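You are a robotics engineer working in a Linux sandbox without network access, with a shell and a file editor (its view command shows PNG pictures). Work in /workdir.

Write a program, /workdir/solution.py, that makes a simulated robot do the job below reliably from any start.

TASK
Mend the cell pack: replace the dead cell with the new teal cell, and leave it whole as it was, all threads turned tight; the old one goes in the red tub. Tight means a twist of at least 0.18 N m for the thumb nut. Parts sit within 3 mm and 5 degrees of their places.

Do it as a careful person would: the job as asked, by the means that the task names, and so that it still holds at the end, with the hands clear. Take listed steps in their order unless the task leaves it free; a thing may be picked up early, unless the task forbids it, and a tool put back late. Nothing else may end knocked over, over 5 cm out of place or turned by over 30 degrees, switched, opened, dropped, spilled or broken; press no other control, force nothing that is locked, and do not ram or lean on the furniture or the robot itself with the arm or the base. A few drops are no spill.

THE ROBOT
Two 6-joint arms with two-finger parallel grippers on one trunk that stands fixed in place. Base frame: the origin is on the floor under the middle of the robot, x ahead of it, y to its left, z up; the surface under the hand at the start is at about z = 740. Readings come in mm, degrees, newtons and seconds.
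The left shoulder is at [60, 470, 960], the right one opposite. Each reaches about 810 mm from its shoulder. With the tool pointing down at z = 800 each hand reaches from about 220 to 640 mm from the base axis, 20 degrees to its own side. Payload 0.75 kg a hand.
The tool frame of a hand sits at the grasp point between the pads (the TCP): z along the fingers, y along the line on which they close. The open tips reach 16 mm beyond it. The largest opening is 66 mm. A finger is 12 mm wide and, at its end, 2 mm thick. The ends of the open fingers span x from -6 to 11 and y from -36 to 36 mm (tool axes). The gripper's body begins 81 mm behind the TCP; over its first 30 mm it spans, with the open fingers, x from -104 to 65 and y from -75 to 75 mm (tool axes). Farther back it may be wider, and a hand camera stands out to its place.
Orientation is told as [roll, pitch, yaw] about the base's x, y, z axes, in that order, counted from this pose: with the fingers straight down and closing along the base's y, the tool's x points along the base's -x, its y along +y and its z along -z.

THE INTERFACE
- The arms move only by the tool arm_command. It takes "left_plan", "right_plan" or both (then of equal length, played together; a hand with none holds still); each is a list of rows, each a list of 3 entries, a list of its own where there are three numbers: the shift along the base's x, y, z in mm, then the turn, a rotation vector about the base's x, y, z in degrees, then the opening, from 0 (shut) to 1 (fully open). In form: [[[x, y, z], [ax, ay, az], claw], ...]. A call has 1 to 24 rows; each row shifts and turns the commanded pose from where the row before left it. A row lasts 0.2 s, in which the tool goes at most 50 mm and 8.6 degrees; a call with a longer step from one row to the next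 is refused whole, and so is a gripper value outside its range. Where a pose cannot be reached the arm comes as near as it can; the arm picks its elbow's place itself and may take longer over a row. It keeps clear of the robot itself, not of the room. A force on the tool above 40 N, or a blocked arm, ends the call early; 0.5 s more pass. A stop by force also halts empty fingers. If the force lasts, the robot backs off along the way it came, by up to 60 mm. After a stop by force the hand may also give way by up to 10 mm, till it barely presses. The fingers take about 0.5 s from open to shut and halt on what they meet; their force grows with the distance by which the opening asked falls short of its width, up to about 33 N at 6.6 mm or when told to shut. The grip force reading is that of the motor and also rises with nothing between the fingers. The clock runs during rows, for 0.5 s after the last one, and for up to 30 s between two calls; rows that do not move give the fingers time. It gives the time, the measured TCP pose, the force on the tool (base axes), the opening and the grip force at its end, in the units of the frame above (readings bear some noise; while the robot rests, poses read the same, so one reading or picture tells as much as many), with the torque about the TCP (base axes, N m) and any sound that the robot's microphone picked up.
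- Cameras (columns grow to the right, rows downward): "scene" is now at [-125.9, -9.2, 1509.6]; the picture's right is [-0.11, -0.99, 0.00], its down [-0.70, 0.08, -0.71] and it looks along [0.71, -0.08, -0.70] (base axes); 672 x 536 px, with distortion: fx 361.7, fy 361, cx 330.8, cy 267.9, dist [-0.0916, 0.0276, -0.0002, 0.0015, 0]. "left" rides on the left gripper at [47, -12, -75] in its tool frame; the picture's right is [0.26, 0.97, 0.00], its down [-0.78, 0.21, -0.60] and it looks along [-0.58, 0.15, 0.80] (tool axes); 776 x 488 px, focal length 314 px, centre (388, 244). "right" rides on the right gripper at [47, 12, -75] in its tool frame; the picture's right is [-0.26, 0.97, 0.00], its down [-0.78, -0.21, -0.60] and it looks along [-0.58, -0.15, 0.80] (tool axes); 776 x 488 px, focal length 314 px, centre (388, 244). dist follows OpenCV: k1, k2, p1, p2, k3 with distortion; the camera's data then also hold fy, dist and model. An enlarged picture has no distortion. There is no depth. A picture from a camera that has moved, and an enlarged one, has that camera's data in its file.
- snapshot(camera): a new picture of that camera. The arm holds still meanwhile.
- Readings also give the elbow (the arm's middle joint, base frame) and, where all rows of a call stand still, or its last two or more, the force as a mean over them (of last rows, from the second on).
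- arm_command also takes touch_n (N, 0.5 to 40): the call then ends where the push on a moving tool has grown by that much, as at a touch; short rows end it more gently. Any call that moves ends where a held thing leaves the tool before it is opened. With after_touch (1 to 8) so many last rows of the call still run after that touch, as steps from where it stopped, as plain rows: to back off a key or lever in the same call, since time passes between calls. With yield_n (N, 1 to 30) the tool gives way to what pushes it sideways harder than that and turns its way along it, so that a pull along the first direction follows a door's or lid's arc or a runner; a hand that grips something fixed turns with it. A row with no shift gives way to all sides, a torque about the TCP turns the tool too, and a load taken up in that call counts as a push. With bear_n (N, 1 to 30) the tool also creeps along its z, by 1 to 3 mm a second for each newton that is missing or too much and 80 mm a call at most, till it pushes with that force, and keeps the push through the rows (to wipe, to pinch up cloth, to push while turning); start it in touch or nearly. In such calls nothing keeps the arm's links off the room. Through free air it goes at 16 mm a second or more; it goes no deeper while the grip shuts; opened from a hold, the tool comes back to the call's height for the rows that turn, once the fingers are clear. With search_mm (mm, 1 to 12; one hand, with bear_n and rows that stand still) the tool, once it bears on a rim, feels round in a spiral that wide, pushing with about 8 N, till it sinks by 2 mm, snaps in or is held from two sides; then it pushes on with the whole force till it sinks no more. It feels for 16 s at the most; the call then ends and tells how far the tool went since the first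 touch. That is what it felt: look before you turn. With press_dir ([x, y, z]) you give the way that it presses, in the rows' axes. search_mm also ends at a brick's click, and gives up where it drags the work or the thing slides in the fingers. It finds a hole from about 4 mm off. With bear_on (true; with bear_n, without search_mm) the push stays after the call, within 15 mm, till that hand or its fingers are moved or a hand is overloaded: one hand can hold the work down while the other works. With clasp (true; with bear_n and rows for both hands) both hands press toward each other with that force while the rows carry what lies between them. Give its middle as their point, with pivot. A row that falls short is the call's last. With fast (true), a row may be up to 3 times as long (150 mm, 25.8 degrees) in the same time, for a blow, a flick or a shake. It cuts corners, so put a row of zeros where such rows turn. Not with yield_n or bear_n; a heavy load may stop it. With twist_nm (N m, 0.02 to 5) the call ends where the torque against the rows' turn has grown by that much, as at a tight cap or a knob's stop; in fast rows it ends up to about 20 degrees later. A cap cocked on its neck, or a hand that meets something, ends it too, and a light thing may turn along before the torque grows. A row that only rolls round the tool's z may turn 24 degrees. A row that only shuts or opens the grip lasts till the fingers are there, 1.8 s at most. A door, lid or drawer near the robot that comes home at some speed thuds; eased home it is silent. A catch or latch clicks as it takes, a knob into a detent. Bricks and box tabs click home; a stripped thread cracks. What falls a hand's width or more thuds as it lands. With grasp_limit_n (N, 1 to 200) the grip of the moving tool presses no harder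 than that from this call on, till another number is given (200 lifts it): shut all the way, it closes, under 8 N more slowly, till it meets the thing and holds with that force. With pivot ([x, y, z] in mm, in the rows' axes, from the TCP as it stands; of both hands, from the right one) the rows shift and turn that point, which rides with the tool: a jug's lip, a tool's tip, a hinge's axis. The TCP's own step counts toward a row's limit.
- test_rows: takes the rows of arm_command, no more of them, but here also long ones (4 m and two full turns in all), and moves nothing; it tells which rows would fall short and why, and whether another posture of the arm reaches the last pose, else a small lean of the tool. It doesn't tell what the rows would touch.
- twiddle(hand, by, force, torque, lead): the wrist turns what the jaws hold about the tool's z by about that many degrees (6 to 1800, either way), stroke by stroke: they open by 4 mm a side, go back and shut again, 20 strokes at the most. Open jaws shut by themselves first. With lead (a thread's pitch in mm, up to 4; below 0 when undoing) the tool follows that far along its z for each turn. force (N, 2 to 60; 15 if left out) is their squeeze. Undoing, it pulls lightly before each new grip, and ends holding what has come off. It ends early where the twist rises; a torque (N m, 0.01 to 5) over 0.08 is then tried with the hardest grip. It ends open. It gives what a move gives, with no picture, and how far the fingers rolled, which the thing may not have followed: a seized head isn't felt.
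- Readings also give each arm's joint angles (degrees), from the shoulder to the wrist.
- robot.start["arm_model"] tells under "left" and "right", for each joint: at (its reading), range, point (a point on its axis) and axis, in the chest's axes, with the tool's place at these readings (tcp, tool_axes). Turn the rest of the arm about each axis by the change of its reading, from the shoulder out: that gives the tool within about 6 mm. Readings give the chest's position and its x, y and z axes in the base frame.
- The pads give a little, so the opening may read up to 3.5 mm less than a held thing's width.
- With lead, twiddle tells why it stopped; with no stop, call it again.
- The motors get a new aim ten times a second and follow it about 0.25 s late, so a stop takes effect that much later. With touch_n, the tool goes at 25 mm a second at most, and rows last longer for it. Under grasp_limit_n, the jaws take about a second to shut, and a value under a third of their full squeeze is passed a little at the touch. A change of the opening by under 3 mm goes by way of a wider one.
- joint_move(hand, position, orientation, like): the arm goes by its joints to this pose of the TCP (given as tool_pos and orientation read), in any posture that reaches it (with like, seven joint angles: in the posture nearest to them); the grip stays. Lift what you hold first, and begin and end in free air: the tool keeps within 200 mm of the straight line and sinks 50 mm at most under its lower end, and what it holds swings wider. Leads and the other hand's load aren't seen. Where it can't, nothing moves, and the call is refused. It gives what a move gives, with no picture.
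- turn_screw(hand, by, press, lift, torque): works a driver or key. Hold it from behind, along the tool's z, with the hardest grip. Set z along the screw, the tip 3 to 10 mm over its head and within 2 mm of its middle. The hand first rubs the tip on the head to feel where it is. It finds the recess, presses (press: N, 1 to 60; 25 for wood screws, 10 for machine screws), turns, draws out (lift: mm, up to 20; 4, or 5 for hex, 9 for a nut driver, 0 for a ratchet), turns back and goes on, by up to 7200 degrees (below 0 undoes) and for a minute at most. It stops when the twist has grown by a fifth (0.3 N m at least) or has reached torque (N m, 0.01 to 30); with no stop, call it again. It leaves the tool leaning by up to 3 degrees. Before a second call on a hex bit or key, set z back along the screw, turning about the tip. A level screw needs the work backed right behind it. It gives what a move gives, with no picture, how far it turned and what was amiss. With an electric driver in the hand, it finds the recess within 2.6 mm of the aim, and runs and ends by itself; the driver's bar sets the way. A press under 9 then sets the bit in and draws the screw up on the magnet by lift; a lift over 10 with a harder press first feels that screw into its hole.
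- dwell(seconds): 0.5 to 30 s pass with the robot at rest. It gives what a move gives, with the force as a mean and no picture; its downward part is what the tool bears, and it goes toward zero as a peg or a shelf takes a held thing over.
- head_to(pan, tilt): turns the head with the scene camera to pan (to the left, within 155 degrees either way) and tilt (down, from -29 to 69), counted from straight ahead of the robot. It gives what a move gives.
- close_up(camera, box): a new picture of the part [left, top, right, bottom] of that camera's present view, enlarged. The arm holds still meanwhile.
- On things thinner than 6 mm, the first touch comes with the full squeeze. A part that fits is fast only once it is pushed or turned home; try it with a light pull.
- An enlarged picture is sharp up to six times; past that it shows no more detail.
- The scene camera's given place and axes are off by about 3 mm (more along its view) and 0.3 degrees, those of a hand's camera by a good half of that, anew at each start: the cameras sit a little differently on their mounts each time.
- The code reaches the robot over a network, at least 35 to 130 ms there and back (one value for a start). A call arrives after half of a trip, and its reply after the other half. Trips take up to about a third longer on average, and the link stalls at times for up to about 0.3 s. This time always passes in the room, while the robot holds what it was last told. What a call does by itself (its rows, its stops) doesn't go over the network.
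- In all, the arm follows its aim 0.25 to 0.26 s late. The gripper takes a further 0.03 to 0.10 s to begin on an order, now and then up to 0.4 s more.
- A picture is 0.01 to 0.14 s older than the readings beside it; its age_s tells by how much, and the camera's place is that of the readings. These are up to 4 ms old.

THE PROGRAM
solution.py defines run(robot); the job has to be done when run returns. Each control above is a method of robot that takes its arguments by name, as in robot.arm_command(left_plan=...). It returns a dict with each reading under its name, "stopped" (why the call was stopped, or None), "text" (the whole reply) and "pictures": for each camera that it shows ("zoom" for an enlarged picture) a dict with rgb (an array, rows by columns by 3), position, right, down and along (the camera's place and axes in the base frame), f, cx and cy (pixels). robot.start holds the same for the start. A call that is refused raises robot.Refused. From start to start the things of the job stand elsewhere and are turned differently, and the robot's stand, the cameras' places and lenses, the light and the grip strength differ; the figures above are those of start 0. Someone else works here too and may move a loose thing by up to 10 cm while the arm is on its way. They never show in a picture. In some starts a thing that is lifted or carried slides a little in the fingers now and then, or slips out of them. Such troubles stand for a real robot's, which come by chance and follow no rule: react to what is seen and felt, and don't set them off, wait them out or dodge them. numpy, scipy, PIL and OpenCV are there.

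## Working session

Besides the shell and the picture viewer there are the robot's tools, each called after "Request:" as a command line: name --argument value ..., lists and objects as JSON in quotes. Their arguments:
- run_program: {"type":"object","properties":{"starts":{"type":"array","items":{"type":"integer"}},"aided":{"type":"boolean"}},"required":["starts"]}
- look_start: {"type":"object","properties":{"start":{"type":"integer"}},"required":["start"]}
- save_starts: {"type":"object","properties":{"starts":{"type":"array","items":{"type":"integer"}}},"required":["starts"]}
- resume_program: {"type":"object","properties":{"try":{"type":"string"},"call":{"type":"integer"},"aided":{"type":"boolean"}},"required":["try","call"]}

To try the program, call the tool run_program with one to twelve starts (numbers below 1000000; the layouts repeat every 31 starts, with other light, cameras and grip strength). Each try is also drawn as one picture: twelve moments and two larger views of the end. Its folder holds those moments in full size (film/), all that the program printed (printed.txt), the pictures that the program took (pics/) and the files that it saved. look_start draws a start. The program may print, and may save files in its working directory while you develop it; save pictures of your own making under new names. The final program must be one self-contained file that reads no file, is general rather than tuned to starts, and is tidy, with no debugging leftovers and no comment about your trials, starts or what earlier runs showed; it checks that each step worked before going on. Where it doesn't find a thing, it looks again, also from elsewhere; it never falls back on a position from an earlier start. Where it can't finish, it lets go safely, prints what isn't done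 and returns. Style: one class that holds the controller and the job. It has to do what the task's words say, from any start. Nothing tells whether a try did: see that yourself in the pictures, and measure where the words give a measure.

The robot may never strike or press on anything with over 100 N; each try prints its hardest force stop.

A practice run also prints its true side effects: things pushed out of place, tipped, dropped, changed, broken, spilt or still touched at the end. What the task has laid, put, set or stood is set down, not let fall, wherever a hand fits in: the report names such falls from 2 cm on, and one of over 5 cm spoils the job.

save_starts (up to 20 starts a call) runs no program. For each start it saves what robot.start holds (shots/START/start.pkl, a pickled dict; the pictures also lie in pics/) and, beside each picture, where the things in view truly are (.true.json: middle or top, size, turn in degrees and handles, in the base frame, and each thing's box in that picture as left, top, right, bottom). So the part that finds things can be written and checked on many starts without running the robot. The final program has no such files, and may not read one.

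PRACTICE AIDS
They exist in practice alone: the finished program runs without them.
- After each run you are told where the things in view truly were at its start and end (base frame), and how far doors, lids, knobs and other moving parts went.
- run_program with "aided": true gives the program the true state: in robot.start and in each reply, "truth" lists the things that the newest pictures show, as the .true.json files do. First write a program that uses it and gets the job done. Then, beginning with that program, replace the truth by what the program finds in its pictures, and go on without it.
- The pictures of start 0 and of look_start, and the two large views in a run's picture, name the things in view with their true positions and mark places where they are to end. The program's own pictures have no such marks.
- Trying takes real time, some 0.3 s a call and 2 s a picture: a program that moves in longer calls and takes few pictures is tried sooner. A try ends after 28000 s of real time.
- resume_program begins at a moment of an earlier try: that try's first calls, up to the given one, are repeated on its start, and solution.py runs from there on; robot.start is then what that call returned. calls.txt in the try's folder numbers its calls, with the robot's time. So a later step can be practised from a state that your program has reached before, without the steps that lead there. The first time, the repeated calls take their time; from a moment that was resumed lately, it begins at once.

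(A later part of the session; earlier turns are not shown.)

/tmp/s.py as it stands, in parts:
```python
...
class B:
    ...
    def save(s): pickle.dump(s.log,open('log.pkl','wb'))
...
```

```bash
cd /workdir && (OMP_NUM_THREADS=1 timeout 550 python3 mock.py 7 | tail -5) ; tail -3 /tmp/mock7/log.txt; ./final.sh && awk 'length>120' solution.py | wc -l && grep -n -i -E "start [0-9]|trial|debug|truth|open\(|pickle|print\(" solution.py; python3 -m pyflakes solution.py 2>&1 | head; rm -rf src_061; cp -r src src_061; cp solution.py final_061.py; md5sum solution.py; cat src/c_vision.py
```

```text
{'new cell': ('pack', np.float64(0.0)), 'board': ('pack', np.float64(0.0)), 'cover': ('pack', np.float64(0.0)), 'first nut': ('pack', np.float64(0.0)), 'second nut': ('pack', np.float64(0.0)), 'dead cell': (None, np.float64(339.7))} [19.74 13.52  9.  ] {'first nut': 0, 'second nut': 0, 'new cell': 6.5, 'board': 6.5, 'cover': 6.5}
MARK 17 clear the hands 436 t 543.1999999999865
MARK end 437 t 547.1999999999874
cpu 389.211752013
1835 solution.py
0
1780:                print("%s; trying again" % mishap)
1828:            print("The pack is mended.")
1830:            print("Stopped: %s. Not done: %s." % (reason, "; ".join(step[0] for step in steps)))
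python3.13: No module named pyflakes
d54cd44c979932170b429cd866b72507  solution.py

# ---------------------------------------------------------------- outlines in pictures

def pixels(view, points):
    """Where points, given in the camera's frame, lie in its picture."""
    return view.centre + view.f * points[..., :2] / np.maximum(points[..., 2:], 1)


def sight_lines(view, spots):
    return np.c_[(spots - view.centre) / view.f, np.ones(len(spots))]


def sample(image, spots):
    grid = spots.reshape(len(spots), -1, 2).astype(np.float32)
    values = cv2.remap(image, grid, None, cv2.INTER_LINEAR, borderMode=cv2.BORDER_REPLICATE)
    return values.reshape(spots.shape[:-1] + image.shape[2:])


def in_sight(view, points):
    """Which points lie within the picture and not behind the robot itself."""
    spots = pixels(view, points)
    seen = (points[:, 2] > 20) & (spots > 3).all(1) & (spots < np.array(view.hidden.shape[::-1]) - 4).all(1)
    seen[seen] = ~view.hidden[spots[seen, 1].astype(int), spots[seen, 0].astype(int)]
    return seen


def cast(bodies, rays):
    """How far along each ray from the camera the first of the bodies lies, and its colour."""
    depth = np.full(len(rays), np.inf)
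    colour = np.tile(np.array(COLOUR["table"], float), (len(rays), 1))
    for frame, solids in bodies:
        eye, ways = inv(frame)[:3, 3], rays @ frame[:3, :3]
        ways = np.where(np.abs(ways) < 1e-9, 1e-9, ways)
        low, high = solids[:, 1:4] - eye, solids[:, 4:7] - eye
        a, b = low.min(0) / ways, high.max(0) / ways
        close = np.flatnonzero(np.minimum(a, b).max(1) <= np.maximum(a, b).min(1))
        ways, near, far = ways[close], -np.inf, np.inf
        for axis in range(3):
            a, b = low[:, axis] / ways[:, axis, None], high[:, axis] / ways[:, axis, None]
            near, far = np.maximum(near, np.minimum(a, b)), np.minimum(far, np.maximum(a, b))
        middle, radius = (low + high)[:, :2] / 2, (high - low)[:, 0] / 2
        flat = (ways[:, :2] ** 2).sum(1, keepdims=True)
        along = ways[:, :2] @ middle.T / flat
        square = along ** 2 - ((middle ** 2).sum(1) - radius ** 2) / flat
        half, is_round = np.sqrt(np.maximum(square, 0)), solids[:, 0] > 0
        near = np.where(is_round, np.where(square > 0, np.maximum(near, along - half), np.inf), near)
        far = np.where(is_round, np.minimum(far, along + half), far)
        hits = np.where((near <= far) & (near > 0), near, np.inf)
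        first = hits.min(1) < depth[close]
        depth[close[first]] = hits.min(1)[first]
        colour[close[first]] = solids[hits.argmin(1)[first], 7:]
    return depth, colour


def solid_edges(solid, eye, step):
    """Points along a solid's edges and contours, as fractions of its size, with their directions."""
    size = solid[4:7] - solid[1:4]
    levels = (0, 1) if size[2] > 0.3 else (1,)

    def spaced(length):
        count = int(length / step + 0.5)
        return (np.arange(count) + 0.5) / max(count, 1)

    def line(axis, corner):
        direction = np.eye(3)[axis]
        along = spaced(size[axis])[:, None]
        return np.array(corner) + along * direction, 0 * along + direction

    if not solid[0]:
        return ([line(0, (0, side, z)) for side in (0, 1) for z in levels]
                + [line(1, (side, 0, z)) for side in (0, 1) for z in levels]
                + [line(2, (x, y, 0)) for x in (0, 1) for y in (0, 1)])
    angle = spaced(max(np.pi * size[0], 8 * step)) * 2 * np.pi
    cos, sin = np.cos(angle), np.sin(angle)
    edges = [(np.stack([0.5 + cos / 2, 0.5 + sin / 2, 0 * cos + z], 1), np.stack([-sin, cos, 0 * cos], 1))
             for z in levels]
    toward = eye[:2] - (solid[1:3] + solid[4:6]) / 2
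    if norm(toward) > size[0] / 2:
        for side in (-1, 1):
            angle = np.arctan2(toward[1], toward[0]) + side * np.arccos(size[0] / 2 / norm(toward))
            edges.append(line(2, (0.5 + np.cos(angle) / 2, 0.5 + np.sin(angle) / 2, 0)))
    return edges


def across(view, frame, points, directions):
    """Unit normals, in the picture, of edges through these points."""
    run = pixels(view, apply(frame, points + 0.1 * directions)) - pixels(view, apply(frame, points))
    return run[:, ::-1] * (-1, 1) / (norm(run, axis=1, keepdims=True) + 1e-12)


def colour_key(before, after):
    """Weights under which the step from one colour to the other reads 1; hue counts most."""
    change = np.log(after + 40.0) - np.log(before + 40.0)
    key = change - 0.75 * change.mean(1, keepdims=True)
    return key / np.maximum((key * change).sum(1, keepdims=True), 0.01)


def outline(view, frame, own, others, spacing):
    """The colour edges that should show of a part that lies at `frame` before the camera.

    `own` lists its bodies, as (pose in the part, solids); `others` those that may hide or back it.
    """
    points, directions = [], []
    for place, solids in own:
        eye = inv(frame @ place)[:3, 3]
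        for solid in solids:
            low, high = solid[1:4], solid[4:7]
            step = spacing * max(norm((low + high) / 2 - eye), 40) / view.f
            shares, runs = map(np.concatenate, zip(*solid_edges(solid, eye, step)))
            points.append(apply(place, low + shares * (high - low)))
            directions.append(runs @ place[:3, :3].T)
    points, directions = np.concatenate(points), np.concatenate(directions)
    bodies = [(frame @ place, solids) for place, solids in own] + others
    ahead = apply(frame, points)
    seen = in_sight(view, ahead)
    seen[seen] = (1 - cast(bodies, ahead[seen])[0]) * norm(ahead[seen], axis=1) < 0.4
    points, spots = points[seen], pixels(view, ahead[seen])
    normals = across(view, frame, points, directions[seen])
    a, b, c, d = (cast(bodies, sight_lines(view, spots + side * normals))[1] for side in (-2.5, -0.5, 0.5, 2.5))
    plain = (a == b).all(1) & (c == d).all(1) & (b != c).any(1) & b.any(1) & c.any(1)
    return SimpleNamespace(points=points[plain], normals=normals[plain], keys=colour_key(b[plain], c[plain]))


def find_edges(view, frame, marks, reach):
    """For each mark of an outline, the matching edge within so many pixels, and whether there is one."""
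    spots, normals = pixels(view, apply(frame, marks.points)), marks.normals
    steps = np.arange(-reach - 1.5, reach + 1.6, 0.5)
    probe = spots[:, None] + steps[:, None] * normals[:, None]
    beside = (normals[:, ::-1] * (-1, 1))[:, None]
    colours = sum(sample(view.smooth, probe + side * beside) for side in (-1.5, 0, 1.5)) / 3
    profile = (np.log(colours + 40) * marks.keys[:, None]).sum(2)
    slope, steps = profile[:, 4:] - profile[:, :-4], steps[2:-2]
    inner = slope[:, 1:-1]
    peaks = (inner >= slope[:, :-2]) & (inner > slope[:, 2:]) & (inner > 0.12)
    merit = peaks * np.minimum(inner, 0.5) * np.exp(-(steps[1:-1] / reach) ** 2)
    rows, best = np.arange(len(spots)), merit.argmax(1) + 1
    # The logarithm shifts an edge toward its dark side, so the plain colours place it.
    profile = (colours * (marks.keys / (colours[rows, best + 2] + 40))[:, None]).sum(2)
    slope = profile[:, 4:] - profile[:, :-4]
    for _ in range(2):
        here = slope[rows, best]
        best = np.clip(best + (slope[rows, best + 1] > here) - (slope[rows, best - 1] > here), 1, len(steps) - 2)
    a, b, c = slope[rows, best - 1], slope[rows, best], slope[rows, best + 1]
    offset = steps[best] + 0.5 * np.clip(0.5 * (a - c) / np.minimum(a - 2 * b + c, -1e-6), -0.5, 0.5)
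    return spots + offset[:, None] * normals, merit.max(1) > 0


def pixel_rates(view, frame, points, normals):
    """How fast each point crosses its edge in the picture as the part shifts and turns."""
    ahead = apply(frame, points)
    depth = ahead[:, 2:]
    rate = view.f * np.c_[normals / depth, -(normals * ahead[:, :2]).sum(1, keepdims=True) / depth ** 2]
    rate = rate @ frame[:3, :3]
    return np.c_[rate, np.radians(np.cross(points, rate))]


def rough_fit(view, frame, marks, doubt, blur, random):
    """Search at random, from blurred to sharp, for the pose whose outline fits best."""
    variances, axes = np.linalg.eigh(doubt)
    root = axes * np.sqrt(np.abs(variances))
    tries, scale, count = np.zeros((1, 6)), 1.0, 2500
    logs = np.log(view.smooth + 40)
    while True:
        image = cv2.GaussianBlur(logs, (0, 0), blur)
        tries = np.r_[tries, random.choice(tries, count) + scale * random.normal(size=(count, 6)) @ root.T]
        turns = Rotation.from_rotvec(tries[:, 3:], degrees=True).as_matrix()
        spots = pixels(view, apply(frame, marks.points @ turns.transpose(0, 2, 1) + tries[:, None, :3]))
        step = sample(image, spots + blur * marks.normals) - sample(image, spots - blur * marks.normals)
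        merit = np.clip((step * marks.keys).sum(2), -0.1, 0.4).mean(1)
        tries = tries[np.argsort(-merit)[:10]]
        if blur < 1.8:
            return frame @ nudge(tries[0])
        blur, scale, count = blur * 0.6, scale * 0.4, 700


def fine_fit(view, frame, trace, expected, doubt):
    """Draw an outline onto the edges near it. `trace` gives the outline for a pose."""
    prior = inv(doubt)
    for reach in (6, 4, 2.5):
        marks = trace(frame, 5)
        if len(marks.points) < 12:
            return None
        edges, found = find_edges(view, frame, marks, reach)
        points, normals, edges = marks.points[found], marks.normals[found], edges[found]
        for _ in range(5):
            miss = ((pixels(view, apply(frame, points)) - edges) * normals).sum(1)
            rates = pixel_rates(view, frame, points, normals)
            weights = 0.25 / (1 + (miss / (reach / 3)) ** 2) ** 2
            knowledge = rates.T @ (rates * weights[:, None])
            pull = rates.T @ (weights * miss) + prior @ own_gap(frame, expected)
            frame = frame @ nudge(-np.linalg.solve(knowledge + prior, pull))
    matched = int((np.abs(miss) < 1.2).sum())
    return SimpleNamespace(frame=frame, knowledge=knowledge, share=matched / len(found),
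                           merit=matched ** 2 / len(found), doubt=doubt)


def fit(view, expected, doubts, trace):
    """The best fit of an outline near the expected pose, or None if too little of it shows.

    As long as the fit is poor, the search widens from one of these covariances to the next.
    """
    marks = trace(expected, 8)
    if len(marks.points) < 8:
        return None
    rates = pixel_rates(view, expected, marks.points, marks.normals)
    random = np.random.default_rng(0)
    some = random.permutation(len(marks.points))[:200]
    marks = SimpleNamespace(points=marks.points[some], normals=marks.normals[some], keys=marks.keys[some])
    best = fine_fit(view, expected, trace, expected, doubts[0])
    for doubt in doubts:
        unsure = np.sqrt(np.mean(((rates @ doubt) * rates).sum(1)))
        for _ in range(4 if unsure > 5 else 1):
            if best and best.share > 0.93:
                return best
            start = rough_fit(view, expected, marks, doubt, np.clip(unsure / 3, 2, 8), random)
            other = fine_fit(view, start, trace, expected, doubt)
            if other and (not best or other.merit > best.merit * (1 if doubt is doubts[0] else 1.15)):
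                best = other
    return best


# ---------------------------------------------------------------- colours in pictures

def morph(mask, operation, radius):
    disc = cv2.getStructuringElement(cv2.MORPH_ELLIPSE, (2 * radius + 1, 2 * radius + 1))
    return cv2.morphologyEx(mask.astype(np.float32), operation, disc)


def silhouette(view, shapes, margin):
    """Where the hulls of these sets of points, given in the camera's frame, cover its picture."""
    mask = np.zeros(view.smooth.shape[:2], np.uint8)
    for points in shapes:
        if points[:, 2].min() > 1:
            cv2.fillConvexPoly(mask, cv2.convexHull(pixels(view, points).round().astype(np.int32)), 1)
    return morph(mask, cv2.MORPH_DILATE, margin) > 0


def larger(mask, area):
    """The pieces of a mask that have more pixels than this."""
    _, labels, stats, _ = cv2.connectedComponentsWithStats(mask.astype(np.uint8), connectivity=4)
    return (stats[labels, cv2.CC_STAT_AREA] > area) & (labels > 0)


def coloured(view, colour):
    """Where the picture has this colour, once its brightest parts are taken for white."""
    balanced = view.smooth * 190 / np.percentile(view.smooth, 98, axis=(0, 1))
    tones = np.log((balanced + 10) / (np.array(colour) + 10))
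    shade = tones.mean(2)
    unlike = np.hypot(norm(tones - shade[..., None], axis=2), 0.3 * shade)
    return (unlike < 0.12 + 0.4 * np.std(np.log(np.array(colour) + 10))) & ~view.hidden


def blobs(mask):
    """The pixels of each piece of a mask."""
    mask = morph(morph(mask, cv2.MORPH_CLOSE, 2), cv2.MORPH_OPEN, 1)
    count, labels = cv2.connectedComponents(larger(mask, 40).astype(np.uint8))
    return [np.argwhere(labels == label)[:, ::-1] for label in range(1, count)]
```

Request:
run_program --starts '[2001,2002,2003,2004,2005,2006,2007,2008,2009,2010,2011,2012]'

```text
start 2001: the program ran to its end; ended at 913 s after 446 calls; force stops 0; side effects: none; picture: runs/061_start2001/film.png
truly, at the start (base frame, mm): cell pack base middle [455.0, 97.0, 794.0], turned -117.0 degrees; teal cell middle [485.0, 154.0, 785.0], turned -117.0 degrees; teal cell middle [473.0, 131.0, 785.0], turned -117.0 degrees; teal cell middle [461.0, 108.0, 785.0], turned -117.0 degrees; teal cell middle [622.0, 148.0, 772.0], turned -23.0 degrees; teal cell middle [437.0, 62.0, 785.0], turned -117.0 degrees; teal cell middle [425.0, 39.0, 785.0], turned -117.0 degrees; cell spacer middle [455.0, 97.0, 805.0], turned -117.0 degrees; charge board middle [455.0, 97.0, 823.0], turned -117.0 degrees; pack cover middle [455.0, 97.0, 832.0], turned -117.0 degrees; thumb nut middle [499.0, 182.0, 844.0], turned -117.0 degrees; thumb nut middle [411.0, 11.0, 844.0], turned -117.0 degrees; dead cell middle [449.0, 85.0, 785.0], turned -117.0 degrees; red tub top [382.0, -128.0, 744.0], turned -90.0 degrees; reject tub middle [382.0, -128.0, 757.0], turned -90.0 degrees; cell holder middle [537.0, -128.0, 750.0], turned -90.0 degrees
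truly, at the end (base frame, mm): cell pack base middle [453.0, 98.0, 794.0], turned -117.0 degrees; teal cell middle [482.0, 156.0, 785.0], turned -117.0 degrees; teal cell middle [471.0, 133.0, 785.0], turned -117.0 degrees; teal cell middle [459.0, 110.0, 785.0], turned -117.0 degrees; teal cell middle [447.0, 87.0, 785.0], turned -14.0 degrees; teal cell middle [436.0, 64.0, 785.0], turned -117.0 degrees; teal cell middle [424.0, 40.0, 785.0], turned -117.0 degrees; cell spacer middle [453.0, 99.0, 805.0], turned -117.0 degrees; charge board middle [453.0, 99.0, 823.0], turned -117.0 degrees; pack cover middle [454.0, 98.0, 832.0], turned -117.0 degrees; thumb nut middle [496.0, 184.0, 844.0], turned 156.0 degrees; thumb nut middle [410.0, 13.0, 844.0], turned 172.0 degrees; dead cell middle [384.0, -151.0, 753.0], turned 179.0 degrees; red tub top [382.0, -128.0, 744.0], turned -90.0 degrees; turbine casing middle [362.0, 525.0, 762.0], turned 180.0 degrees; spacer ring middle [337.0, 632.0, 760.0], turned -90.0 degrees
The pack is mended.

start 2002: the program ran to its end; ended at 986 s after 477 calls; force stops 0; side effects: none; picture: runs/061_start2002/film.png
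truly, at the start (base frame, mm): cell pack base middle [560.0, 164.0, 794.0], turned -124.0 degrees; teal cell middle [596.0, 218.0, 785.0], turned -124.0 degrees; teal cell middle [581.0, 196.0, 785.0], turned -124.0 degrees; teal cell middle [567.0, 175.0, 785.0], turned -124.0 degrees; teal cell middle [694.0, -72.0, 772.0], turned -179.0 degrees; teal cell middle [538.0, 132.0, 785.0], turned -124.0 degrees; teal cell middle [523.0, 110.0, 785.0], turned -124.0 degrees; cell spacer middle [560.0, 164.0, 805.0], turned -124.0 degrees; charge board middle [559.0, 164.0, 823.0], turned -124.0 degrees; pack cover middle [560.0, 164.0, 832.0], turned -124.0 degrees; thumb nut middle [613.0, 243.0, 844.0], turned -124.0 degrees; thumb nut middle [506.0, 84.0, 844.0], turned -124.0 degrees; dead cell middle [552.0, 153.0, 785.0], turned -124.0 degrees; red tub top [510.0, -36.0, 744.0], turned 10.0 degrees; reject tub middle [510.0, -36.0, 757.0], turned 10.0 degrees; cell holder middle [637.0, -178.0, 750.0], turned -90.0 degrees
truly, at the end (base frame, mm): cell pack base middle [559.0, 165.0, 794.0], turned -124.0 degrees; teal cell middle [596.0, 218.0, 785.0], turned -124.0 degrees; teal cell middle [581.0, 197.0, 785.0], turned -124.0 degrees; teal cell middle [567.0, 176.0, 785.0], turned -124.0 degrees; teal cell middle [553.0, 154.0, 785.0], turned 64.0 degrees; teal cell middle [538.0, 133.0, 785.0], turned -124.0 degrees; teal cell middle [523.0, 112.0, 785.0], turned -124.0 degrees; cell spacer middle [559.0, 165.0, 805.0], turned -124.0 degrees; charge board middle [559.0, 165.0, 823.0], turned -124.0 degrees; pack cover middle [560.0, 165.0, 832.0], turned -125.0 degrees; thumb nut middle [614.0, 244.0, 844.0], turned 106.0 degrees; thumb nut middle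 [505.0, 86.0, 844.0], turned 154.0 degrees; dead cell middle [532.0, -45.0, 753.0], turned -108.0 degrees; red tub top [510.0, -36.0, 744.0], turned 10.0 degrees; spacer ring middle [437.0, 582.0, 760.0], turned -90.0 degrees; turbine casing middle [462.0, 475.0, 762.0], turned -180.0 degrees
The pack is mended.

start 2003: the program ran to its end; ended at 906 s after 456 calls; force stops 0; side effects: none; picture: runs/061_start2003/film.png
truly, at the start (base frame, mm): cell pack base middle [465.0, 160.0, 794.0], turned -62.0 degrees; teal cell middle [435.0, 217.0, 785.0], turned -62.0 degrees; teal cell middle [447.0, 194.0, 785.0], turned -62.0 degrees; teal cell middle [459.0, 171.0, 785.0], turned -62.0 degrees; teal cell middle [668.0, 84.0, 772.0], turned -92.0 degrees; teal cell middle [484.0, 125.0, 785.0], turned -62.0 degrees; teal cell middle [496.0, 102.0, 785.0], turned -62.0 degrees; cell spacer middle [465.0, 160.0, 805.0], turned -62.0 degrees; charge board middle [465.0, 160.0, 823.0], turned -62.0 degrees; pack cover middle [465.0, 160.0, 832.0], turned -62.0 degrees; thumb nut middle [420.0, 245.0, 844.0], turned -62.0 degrees; thumb nut middle [510.0, 75.0, 844.0], turned -62.0 degrees; dead cell middle [471.0, 148.0, 785.0], turned -62.0 degrees; red tub top [432.0, -128.0, 744.0], turned -90.0 degrees; reject tub middle [432.0, -128.0, 757.0], turned -90.0 degrees; cell holder middle [587.0, -128.0, 750.0], turned -90.0 degrees
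truly, at the end (base frame, mm): cell pack base middle [467.0, 161.0, 794.0], turned -62.0 degrees; teal cell middle [436.0, 218.0, 785.0], turned -62.0 degrees; teal cell middle [448.0, 195.0, 785.0], turned -62.0 degrees; teal cell middle [461.0, 172.0, 785.0], turned -62.0 degrees; teal cell middle [473.0, 149.0, 785.0], turned -25.0 degrees; teal cell middle [485.0, 126.0, 785.0], turned -62.0 degrees; teal cell middle [498.0, 104.0, 785.0], turned -62.0 degrees; cell spacer middle [467.0, 161.0, 805.0], turned -62.0 degrees; charge board middle [466.0, 161.0, 823.0], turned -62.0 degrees; pack cover middle [467.0, 161.0, 832.0], turned -62.0 degrees; thumb nut middle [421.0, 245.0, 844.0], turned -69.0 degrees; thumb nut middle [512.0, 76.0, 844.0], turned -117.0 degrees; dead cell middle [444.0, -151.0, 753.0], turned -169.0 degrees; red tub top [432.0, -128.0, 744.0], turned -90.0 degrees; spacer ring middle [387.0, 632.0, 760.0], turned -90.0 degrees; turbine casing middle [412.0, 525.0, 762.0], turned 180.0 degrees
The pack is mended.

start 2004: the program ran to its end; ended at 939 s after 478 calls; force stops 0; side effects: none; picture: runs/061_start2004/film.png
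truly, at the start (base frame, mm): cell pack base middle [434.0, 171.0, 794.0], turned -37.0 degrees; teal cell middle [382.0, 210.0, 785.0], turned -37.0 degrees; teal cell middle [403.0, 194.0, 785.0], turned -37.0 degrees; teal cell middle [423.0, 179.0, 785.0], turned -37.0 degrees; teal cell middle [466.0, 26.0, 772.0], turned -141.0 degrees; teal cell middle [465.0, 148.0, 785.0], turned -37.0 degrees; teal cell middle [486.0, 132.0, 785.0], turned -37.0 degrees; cell spacer middle [434.0, 171.0, 805.0], turned -37.0 degrees; charge board middle [434.0, 171.0, 823.0], turned -37.0 degrees; pack cover middle [434.0, 171.0, 832.0], turned -37.0 degrees; thumb nut middle [357.0, 229.0, 844.0], turned -37.0 degrees; thumb nut middle [511.0, 114.0, 844.0], turned -37.0 degrees; dead cell middle [444.0, 163.0, 785.0], turned -37.0 degrees; red tub top [382.0, -78.0, 744.0], turned -90.0 degrees; reject tub middle [382.0, -78.0, 757.0], turned -90.0 degrees; turbine casing middle [362.0, 575.0, 762.0], turned -180.0 degrees
truly, at the end (base frame, mm): cell pack base middle [434.0, 171.0, 794.0], turned -36.0 degrees; teal cell middle [382.0, 210.0, 785.0], turned -36.0 degrees; teal cell middle [403.0, 195.0, 785.0], turned -36.0 degrees; teal cell middle [423.0, 179.0, 785.0], turned -36.0 degrees; teal cell middle [444.0, 163.0, 785.0], turned -133.0 degrees; teal cell middle [465.0, 148.0, 785.0], turned -36.0 degrees; teal cell middle [486.0, 132.0, 785.0], turned -36.0 degrees; cell spacer middle [435.0, 171.0, 805.0], turned -36.0 degrees; charge board middle [434.0, 171.0, 823.0], turned -36.0 degrees; pack cover middle [434.0, 171.0, 832.0], turned -36.0 degrees; thumb nut middle [357.0, 228.0, 844.0], turned 87.0 degrees; thumb nut middle [511.0, 114.0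, 844.0], turned 153.0 degrees; dead cell middle [376.0, -102.0, 753.0], turned 172.0 degrees; red tub top [382.0, -78.0, 744.0], turned -90.0 degrees; turbine casing middle [362.0, 575.0, 762.0], turned -180.0 degrees; spacer ring middle [337.0, 682.0, 760.0], turned -90.0 degrees
the board is not where it was; trying again
The pack is mended.

start 2005: the program ran to its end; ended at 901 s after 443 calls; force stops 0; side effects: none; picture: runs/061_start2005/film.png
truly, at the start (base frame, mm): cell pack base middle [377.0, 39.0, 794.0], turned -76.0 degrees; teal cell middle [361.0, 102.0, 785.0], turned -76.0 degrees; teal cell middle [367.0, 77.0, 785.0], turned -76.0 degrees; teal cell middle [373.0, 52.0, 785.0], turned -76.0 degrees; teal cell middle [548.0, -15.0, 772.0], turned -95.0 degrees; teal cell middle [386.0, 1.0, 785.0], turned -76.0 degrees; teal cell middle [392.0, -24.0, 785.0], turned -76.0 degrees; cell spacer middle [377.0, 39.0, 805.0], turned -76.0 degrees; charge board middle [376.0, 39.0, 823.0], turned -76.0 degrees; pack cover middle [377.0, 39.0, 832.0], turned -76.0 degrees; thumb nut middle [353.0, 132.0, 844.0], turned -76.0 degrees; thumb nut middle [400.0, -54.0, 844.0], turned -76.0 degrees; dead cell middle [380.0, 26.0, 785.0], turned -76.0 degrees; red tub top [382.0, -228.0, 744.0], turned -90.0 degrees; reject tub middle [382.0, -228.0, 757.0], turned -90.0 degrees; cell holder middle [537.0, -228.0, 750.0], turned -90.0 degrees
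truly, at the end (base frame, mm): cell pack base middle [378.0, 41.0, 794.0], turned -75.0 degrees; teal cell middle [362.0, 104.0, 785.0], turned -75.0 degrees; teal cell middle [368.0, 79.0, 785.0], turned -75.0 degrees; teal cell middle [375.0, 54.0, 785.0], turned -75.0 degrees; teal cell middle [381.0, 28.0, 785.0], turned -47.0 degrees; teal cell middle [388.0, 4.0, 785.0], turned -75.0 degrees; teal cell middle [395.0, -21.0, 785.0], turned -75.0 degrees; cell spacer middle [378.0, 41.0, 805.0], turned -75.0 degrees; charge board middle [377.0, 41.0, 823.0], turned -75.0 degrees; pack cover middle [378.0, 41.0, 832.0], turned -75.0 degrees; thumb nut middle [354.0, 134.0, 844.0], turned -112.0 degrees; thumb nut middle [402.0, -52.0, 844.0], turned -39.0 degrees; dead cell middle [381.0, -226.0, 753.0], turned 14.0 degrees; red tub top [382.0, -228.0, 744.0], turned -90.0 degrees; spacer ring middle [337.0, 532.0, 760.0], turned -90.0 degrees; spacer ring middle [395.0, 532.0, 760.0], turned -90.0 degrees
The pack is mended.

start 2006: the program ran to its end; ended at 1115 s after 551 calls; force stops 0; side effects: none; picture: runs/061_start2006/film.png
truly, at the start (base frame, mm): cell pack base middle [535.0, 234.0, 794.0], turned -128.0 degrees; teal cell middle [575.0, 285.0, 785.0], turned -128.0 degrees; teal cell middle [559.0, 265.0, 785.0], turned -128.0 degrees; teal cell middle [543.0, 244.0, 785.0], turned -128.0 degrees; teal cell middle [630.0, -12.0, 781.0], turned 113.0 degrees; teal cell middle [511.0, 203.0, 785.0], turned -128.0 degrees; teal cell middle [495.0, 183.0, 785.0], turned -128.0 degrees; cell spacer middle [535.0, 234.0, 805.0], turned -128.0 degrees; charge board middle [534.0, 234.0, 823.0], turned -128.0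 degrees; pack cover middle [535.0, 234.0, 832.0], turned -128.0 degrees; thumb nut middle [594.0, 310.0, 844.0], turned -128.0 degrees; thumb nut middle [476.0, 158.0, 844.0], turned -128.0 degrees; dead cell middle [527.0, 224.0, 785.0], turned -128.0 degrees; red tub top [482.0, -78.0, 744.0], turned -90.0 degrees; reject tub middle [482.0, -78.0, 757.0], turned -90.0 degrees; cell holder middle [649.0, -73.0, 750.0], turned -90.0 degrees
truly, at the end (base frame, mm): cell pack base middle [535.0, 235.0, 794.0], turned -127.0 degrees; teal cell middle [574.0, 286.0, 785.0], turned -127.0 degrees; teal cell middle [558.0, 266.0, 785.0], turned -127.0 degrees; teal cell middle [543.0, 245.0, 785.0], turned -127.0 degrees; teal cell middle [528.0, 225.0, 785.0], turned 18.0 degrees; teal cell middle [512.0, 204.0, 785.0], turned -127.0 degrees; teal cell middle [496.0, 183.0, 785.0], turned -127.0 degrees; cell spacer middle [535.0, 235.0, 805.0], turned -127.0 degrees; charge board middle [534.0, 236.0, 823.0], turned -127.0 degrees; pack cover middle [535.0, 235.0, 832.0], turned -127.0 degrees; thumb nut middle [592.0, 312.0, 844.0], turned 107.0 degrees; thumb nut middle [478.0, 158.0, 844.0], turned 143.0 degrees; dead cell middle [495.0, -101.0, 753.0], turned 18.0 degrees; red tub top [482.0, -78.0, 744.0], turned -90.0 degrees; turbine casing middle [462.0, 575.0, 762.0], turned -180.0 degrees; spacer ring middle [437.0, 682.0, 760.0], turned -90.0 degrees
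the board has slipped from the fingers; trying again
The pack is mended.

start 2007: the program ran to its end; ended at 816 s after 396 calls; force stops 0; side effects: none; picture: runs/061_start2007/film.png
truly, at the start (base frame, mm): cell pack base middle [549.0, 292.0, 794.0], turned -109.0 degrees; teal cell middle [569.0, 353.0, 785.0], turned -109.0 degrees; teal cell middle [561.0, 329.0, 785.0], turned -109.0 degrees; teal cell middle [553.0, 304.0, 785.0], turned -109.0 degrees; teal cell middle [428.0, 112.0, 772.0], turned -78.0 degrees; teal cell middle [536.0, 255.0, 785.0], turned -109.0 degrees; teal cell middle [528.0, 230.0, 785.0], turned -109.0 degrees; cell spacer middle [549.0, 292.0, 805.0], turned -109.0 degrees; charge board middle [548.0, 292.0, 823.0], turned -109.0 degrees; pack cover middle [549.0, 292.0, 832.0], turned -109.0 degrees; thumb nut middle [579.0, 383.0, 844.0], turned -109.0 degrees; thumb nut middle [518.0, 201.0, 844.0], turned -109.0 degrees; dead cell middle [545.0, 279.0, 785.0], turned -109.0 degrees; red tub top [406.0, -34.0, 744.0], turned 62.0 degrees; reject tub middle [406.0, -34.0, 757.0], turned 62.0 degrees; turbine casing middle [362.0, 575.0, 762.0], turned 180.0 degrees
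truly, at the end (base frame, mm): cell pack base middle [547.0, 293.0, 794.0], turned -108.0 degrees; teal cell middle [568.0, 354.0, 785.0], turned -108.0 degrees; teal cell middle [560.0, 330.0, 785.0], turned -108.0 degrees; teal cell middle [552.0, 305.0, 785.0], turned -108.0 degrees; teal cell middle [544.0, 281.0, 785.0], turned -136.0 degrees; teal cell middle [535.0, 256.0, 785.0], turned -108.0 degrees; teal cell middle [527.0, 231.0, 785.0], turned -109.0 degrees; cell spacer middle [548.0, 293.0, 805.0], turned -109.0 degrees; charge board middle [547.0, 293.0, 823.0], turned -109.0 degrees; pack cover middle [548.0, 293.0, 832.0], turned -109.0 degrees; thumb nut middle [578.0, 384.0, 844.0], turned 96.0 degrees; thumb nut middle [517.0, 202.0, 844.0], turned 75.0 degrees; dead cell middle [418.0, -40.0, 753.0], turned 75.0 degrees; red tub top [406.0, -34.0, 744.0], turned 62.0 degrees; turbine casing middle [362.0, 575.0, 762.0], turned 180.0 degrees; spacer ring middle [337.0, 682.0, 760.0], turned -90.0 degrees
The pack is mended.

start 2008: the program ran to its end; ended at 1014 s after 493 calls; force stops 0; side effects: none; picture: runs/061_start2008/film.png
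truly, at the start (base frame, mm): cell pack base middle [557.0, 221.0, 794.0], turned -52.0 degrees; teal cell middle [517.0, 272.0, 785.0], turned -52.0 degrees; teal cell middle [533.0, 251.0, 785.0], turned -52.0 degrees; teal cell middle [549.0, 231.0, 785.0], turned -52.0 degrees; teal cell middle [516.0, -143.0, 772.0], turned -173.0 degrees; teal cell middle [581.0, 190.0, 785.0], turned -52.0 degrees; teal cell middle [597.0, 169.0, 785.0], turned -52.0 degrees; cell spacer middle [557.0, 221.0, 805.0], turned -52.0 degrees; charge board middle [557.0, 220.0, 823.0], turned -52.0 degrees; pack cover middle [557.0, 221.0, 832.0], turned -52.0 degrees; thumb nut middle [498.0, 296.0, 844.0], turned -52.0 degrees; thumb nut middle [616.0, 145.0, 844.0], turned -52.0 degrees; dead cell middle [565.0, 210.0, 785.0], turned -52.0 degrees; red tub top [432.0, -78.0, 744.0], turned -90.0 degrees; reject tub middle [432.0, -78.0, 757.0], turned -90.0 degrees; cell holder middle [587.0, -78.0, 750.0], turned -90.0 degrees
truly, at the end (base frame, mm): cell pack base middle [558.0, 222.0, 794.0], turned -51.0 degrees; teal cell middle [518.0, 272.0, 785.0], turned -51.0 degrees; teal cell middle [534.0, 252.0, 785.0], turned -51.0 degrees; teal cell middle [550.0, 232.0, 785.0], turned -51.0 degrees; teal cell middle [567.0, 212.0, 785.0], turned -89.0 degrees; teal cell middle [583.0, 191.0, 785.0], turned -51.0 degrees; teal cell middle [599.0, 171.0, 785.0], turned -51.0 degrees; cell spacer middle [559.0, 222.0, 805.0], turned -51.0 degrees; charge board middle [558.0, 221.0, 823.0], turned -51.0 degrees; pack cover middle [558.0, 222.0, 832.0], turned -52.0 degrees; thumb nut middle [498.0, 296.0, 844.0], turned -162.0 degrees; thumb nut middle [619.0, 147.0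, 844.0], turned -127.0 degrees; dead cell middle [432.0, -101.0, 753.0], turned 174.0 degrees; red tub top [432.0, -78.0, 744.0], turned -90.0 degrees; turbine casing middle [412.0, 575.0, 762.0], turned 180.0 degrees; spacer ring middle [387.0, 682.0, 760.0], turned -90.0 degrees
The pack is mended.

start 2009: the program ran to its end; ended at 895 s after 431 calls; force stops 0; side effects: none; picture: runs/061_start2009/film.png
truly, at the start (base frame, mm): cell pack base middle [393.0, 129.0, 794.0], turned -122.0 degrees; teal cell middle [427.0, 184.0, 785.0], turned -122.0 degrees; teal cell middle [413.0, 162.0, 785.0], turned -122.0 degrees; teal cell middle [400.0, 140.0, 785.0], turned -122.0 degrees; teal cell middle [573.0, 160.0, 772.0], turned -98.0 degrees; teal cell middle [372.0, 96.0, 785.0], turned -122.0 degrees; teal cell middle [358.0, 74.0, 785.0], turned -122.0 degrees; cell spacer middle [393.0, 129.0, 805.0], turned -122.0 degrees; charge board middle [392.0, 129.0, 823.0], turned -122.0 degrees; pack cover middle [393.0, 129.0, 832.0], turned -122.0 degrees; thumb nut middle [443.0, 211.0, 844.0], turned -122.0 degrees; thumb nut middle [342.0, 48.0, 844.0], turned -122.0 degrees; dead cell middle [386.0, 118.0, 785.0], turned -122.0 degrees; red tub top [382.0, -128.0, 744.0], turned -90.0 degrees; reject tub middle [382.0, -128.0, 757.0], turned -90.0 degrees; cell holder middle [537.0, -128.0, 750.0], turned -90.0 degrees
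truly, at the end (base frame, mm): cell pack base middle [391.0, 131.0, 794.0], turned -123.0 degrees; teal cell middle [426.0, 185.0, 785.0], turned -123.0 degrees; teal cell middle [412.0, 164.0, 785.0], turned -123.0 degrees; teal cell middle [398.0, 142.0, 785.0], turned -123.0 degrees; teal cell middle [384.0, 120.0, 785.0], turned 84.0 degrees; teal cell middle [370.0, 99.0, 785.0], turned -123.0 degrees; teal cell middle [356.0, 77.0, 785.0], turned -123.0 degrees; cell spacer middle [391.0, 131.0, 805.0], turned -123.0 degrees; charge board middle [391.0, 132.0, 823.0], turned -123.0 degrees; pack cover middle [391.0, 131.0, 832.0], turned -123.0 degrees; thumb nut middle [443.0, 212.0, 844.0], turned 97.0 degrees; thumb nut middle [339.0, 51.0, 844.0], turned 148.0 degrees; dead cell middle [384.0, -151.0, 753.0], turned -3.0 degrees; red tub top [382.0, -128.0, 744.0], turned -90.0 degrees; turbine casing middle [362.0, 525.0, 762.0], turned 180.0 degrees; spacer ring middle [337.0, 632.0, 760.0], turned -90.0 degrees
The pack is mended.

start 2010: the program ran to its end; ended at 906 s after 423 calls; force stops 0; side effects: none; picture: runs/061_start2010/film.png
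truly, at the start (base frame, mm): cell pack base middle [432.0, 250.0, 794.0], turned -116.0 degrees; teal cell middle [461.0, 308.0, 785.0], turned -116.0 degrees; teal cell middle [449.0, 285.0, 785.0], turned -116.0 degrees; teal cell middle [438.0, 262.0, 785.0], turned -116.0 degrees; teal cell middle [584.0, 134.0, 772.0], turned 77.0 degrees; teal cell middle [415.0, 215.0, 785.0], turned -116.0 degrees; teal cell middle [403.0, 192.0, 785.0], turned -116.0 degrees; cell spacer middle [432.0, 250.0, 805.0], turned -116.0 degrees; charge board middle [431.0, 250.0, 823.0], turned -116.0 degrees; pack cover middle [432.0, 250.0, 832.0], turned -116.0 degrees; thumb nut middle [475.0, 336.0, 844.0], turned -116.0 degrees; thumb nut middle [389.0, 164.0, 844.0], turned -116.0 degrees; dead cell middle [426.0, 238.0, 785.0], turned -116.0 degrees; red tub top [382.0, -28.0, 744.0], turned -90.0 degrees; reject tub middle [382.0, -28.0, 757.0], turned -90.0 degrees; cell holder middle [537.0, -28.0, 750.0], turned -90.0 degrees
truly, at the end (base frame, mm): cell pack base middle [434.0, 250.0, 794.0], turned -118.0 degrees; teal cell middle [464.0, 308.0, 785.0], turned -117.0 degrees; teal cell middle [452.0, 285.0, 785.0], turned -117.0 degrees; teal cell middle [440.0, 262.0, 785.0], turned -117.0 degrees; teal cell middle [428.0, 239.0, 785.0], turned 99.0 degrees; teal cell middle [416.0, 216.0, 785.0], turned -117.0 degrees; teal cell middle [404.0, 193.0, 785.0], turned -118.0 degrees; cell spacer middle [434.0, 250.0, 805.0], turned -117.0 degrees; charge board middle [433.0, 251.0, 823.0], turned -117.0 degrees; pack cover middle [434.0, 250.0, 832.0], turned -118.0 degrees; thumb nut middle [478.0, 335.0, 844.0], turned 117.0 degrees; thumb nut middle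 [389.0, 165.0, 844.0], turned -177.0 degrees; dead cell middle [386.0, -47.0, 753.0], turned -8.0 degrees; red tub top [382.0, -28.0, 744.0], turned -90.0 degrees; turbine casing middle [362.0, 625.0, 762.0], turned 180.0 degrees; spacer ring middle [337.0, 732.0, 760.0], turned -90.0 degrees
The pack is mended.

start 2011: the program ran to its end; ended at 1021 s after 493 calls; force stops 0; side effects: none; picture: runs/061_start2011/film.png
truly, at the start (base frame, mm): cell pack base middle [526.0, 135.0, 794.0], turned -70.0 degrees; teal cell middle [504.0, 197.0, 785.0], turned -70.0 degrees; teal cell middle [513.0, 172.0, 785.0], turned -70.0 degrees; teal cell middle [522.0, 148.0, 785.0], turned -70.0 degrees; teal cell middle [543.0, -62.0, 772.0], turned -11.0 degrees; teal cell middle [539.0, 99.0, 785.0], turned -70.0 degrees; teal cell middle [548.0, 74.0, 785.0], turned -70.0 degrees; cell spacer middle [526.0, 135.0, 805.0], turned -70.0 degrees; charge board middle [526.0, 135.0, 823.0], turned -70.0 degrees; pack cover middle [526.0, 135.0, 832.0], turned -70.0 degrees; thumb nut middle [494.0, 226.0, 844.0], turned -70.0 degrees; thumb nut middle [559.0, 45.0, 844.0], turned -70.0 degrees; dead cell middle [530.0, 123.0, 785.0], turned -70.0 degrees; red tub top [394.0, -130.0, 744.0], turned 96.0 degrees; reject tub middle [394.0, -130.0, 757.0], turned 96.0 degrees; turbine casing middle [362.0, 425.0, 762.0], turned 180.0 degrees
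truly, at the end (base frame, mm): cell pack base middle [526.0, 137.0, 794.0], turned -69.0 degrees; teal cell middle [503.0, 198.0, 785.0], turned -70.0 degrees; teal cell middle [513.0, 173.0, 785.0], turned -70.0 degrees; teal cell middle [522.0, 149.0, 785.0], turned -70.0 degrees; teal cell middle [531.0, 124.0, 785.0], turned -152.0 degrees; teal cell middle [540.0, 100.0, 785.0], turned -69.0 degrees; teal cell middle [549.0, 76.0, 785.0], turned -70.0 degrees; cell spacer middle [526.0, 137.0, 805.0], turned -69.0 degrees; charge board middle [526.0, 136.0, 823.0], turned -69.0 degrees; pack cover middle [527.0, 137.0, 832.0], turned -69.0 degrees; thumb nut middle [493.0, 227.0, 844.0], turned 76.0 degrees; thumb nut middle [560.0, 47.0, 844.0], turned 115.0 degrees; dead cell middle [398.0, -149.0, 753.0], turned -171.0 degrees; red tub top [394.0, -130.0, 744.0], turned 96.0 degrees; spacer ring middle [337.0, 532.0, 760.0], turned -90.0 degrees; spacer ring middle [395.0, 532.0, 760.0], turned -90.0 degrees
the first nut is not where it was; trying again
The pack is mended.

start 2012: the program ran to its end; ended at 896 s after 418 calls; force stops 0; side effects: none; picture: runs/061_start2012/film.png
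truly, at the start (base frame, mm): cell pack base middle [399.0, 251.0, 794.0], turned -135.0 degrees; teal cell middle [445.0, 297.0, 785.0], turned -135.0 degrees; teal cell middle [427.0, 278.0, 785.0], turned -135.0 degrees; teal cell middle [408.0, 260.0, 785.0], turned -135.0 degrees; teal cell middle [568.0, 154.0, 772.0], turned -103.0 degrees; teal cell middle [372.0, 223.0, 785.0], turned -135.0 degrees; teal cell middle [354.0, 204.0, 785.0], turned -135.0 degrees; cell spacer middle [399.0, 251.0, 805.0], turned -135.0 degrees; charge board middle [399.0, 251.0, 823.0], turned -135.0 degrees; pack cover middle [399.0, 251.0, 832.0], turned -135.0 degrees; thumb nut middle [467.0, 319.0, 844.0], turned -135.0 degrees; thumb nut middle [332.0, 182.0, 844.0], turned -135.0 degrees; dead cell middle [390.0, 241.0, 785.0], turned -135.0 degrees; red tub top [382.0, -78.0, 744.0], turned -90.0 degrees; reject tub middle [382.0, -78.0, 757.0], turned -90.0 degrees; turbine casing middle [362.0, 575.0, 762.0], turned 180.0 degrees
truly, at the end (base frame, mm): cell pack base middle [400.0, 248.0, 794.0], turned -135.0 degrees; teal cell middle [391.0, 239.0, 785.0], turned 66.0 degrees; teal cell middle [373.0, 221.0, 785.0], turned -135.0 degrees; teal cell middle [354.0, 203.0, 785.0], turned -135.0 degrees; cell spacer middle [400.0, 248.0, 805.0], turned -135.0 degrees; charge board middle [400.0, 249.0, 823.0], turned -135.0 degrees; pack cover middle [400.0, 248.0, 832.0], turned -135.0 degrees; thumb nut middle [468.0, 316.0, 844.0], turned 103.0 degrees; thumb nut middle [332.0, 180.0, 844.0], turned 20.0 degrees; dead cell middle [373.0, -100.0, 753.0], turned 172.0 degrees; red tub top [382.0, -78.0, 744.0], turned -90.0 degrees; turbine casing middle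 [362.0, 575.0, 762.0], turned 180.0 degrees; spacer ring middle [337.0, 682.0, 760.0], turned -90.0 degrees; spacer ring middle [395.0, 682.0, 760.0], turned -90.0 degrees; processor cooler middle [477.0, -545.0, 757.0], turned -90.0 degrees; spacer ring middle [453.0, 682.0, 760.0], turned -90.0 degrees
The pack is mended.
```

```bash
cd /workdir && python3 - <<'E'
import glob
from PIL import Image, ImageDraw
ds=sorted(glob.glob('runs/061_*'))
ims=[]
for d in ds:
    f=sorted(glob.glob(d+'/film/*'))
    im=Image.open(f[-1]).convert('RGB'); im.thumbnail((500,400)); ImageDraw.Draw(im).text((5,5),d[-4:],fill=(255,255,0)); ims.append(im)
print(f, ims[0].size)
w,h=ims[0].size
M=Image.new('RGB',(4*w,3*h))
for i,im in enumerate(ims): M.paste(im,((i%4)*w,(i//4)*h))
M.save('/tmp/m061.png')
E
```

```text
['runs/061_start2012/film/00_0s.png', 'runs/061_start2012/film/01_18s.png', 'runs/061_start2012/film/02_82s.png', 'runs/061_start2012/film/03_106s.png', 'runs/061_start2012/film/04_163s.png', 'runs/061_start2012/film/05_206s.png', 'runs/061_start2012/film/06_294s.png', 'runs/061_start2012/film/07_366s.png', 'runs/061_start2012/film/08_507s.png', 'runs/061_start2012/film/09_631s.png', 'runs/061_start2012/film/10_830s.png', 'runs/061_start2012/film/11_896s.png'] (500, 313)
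```

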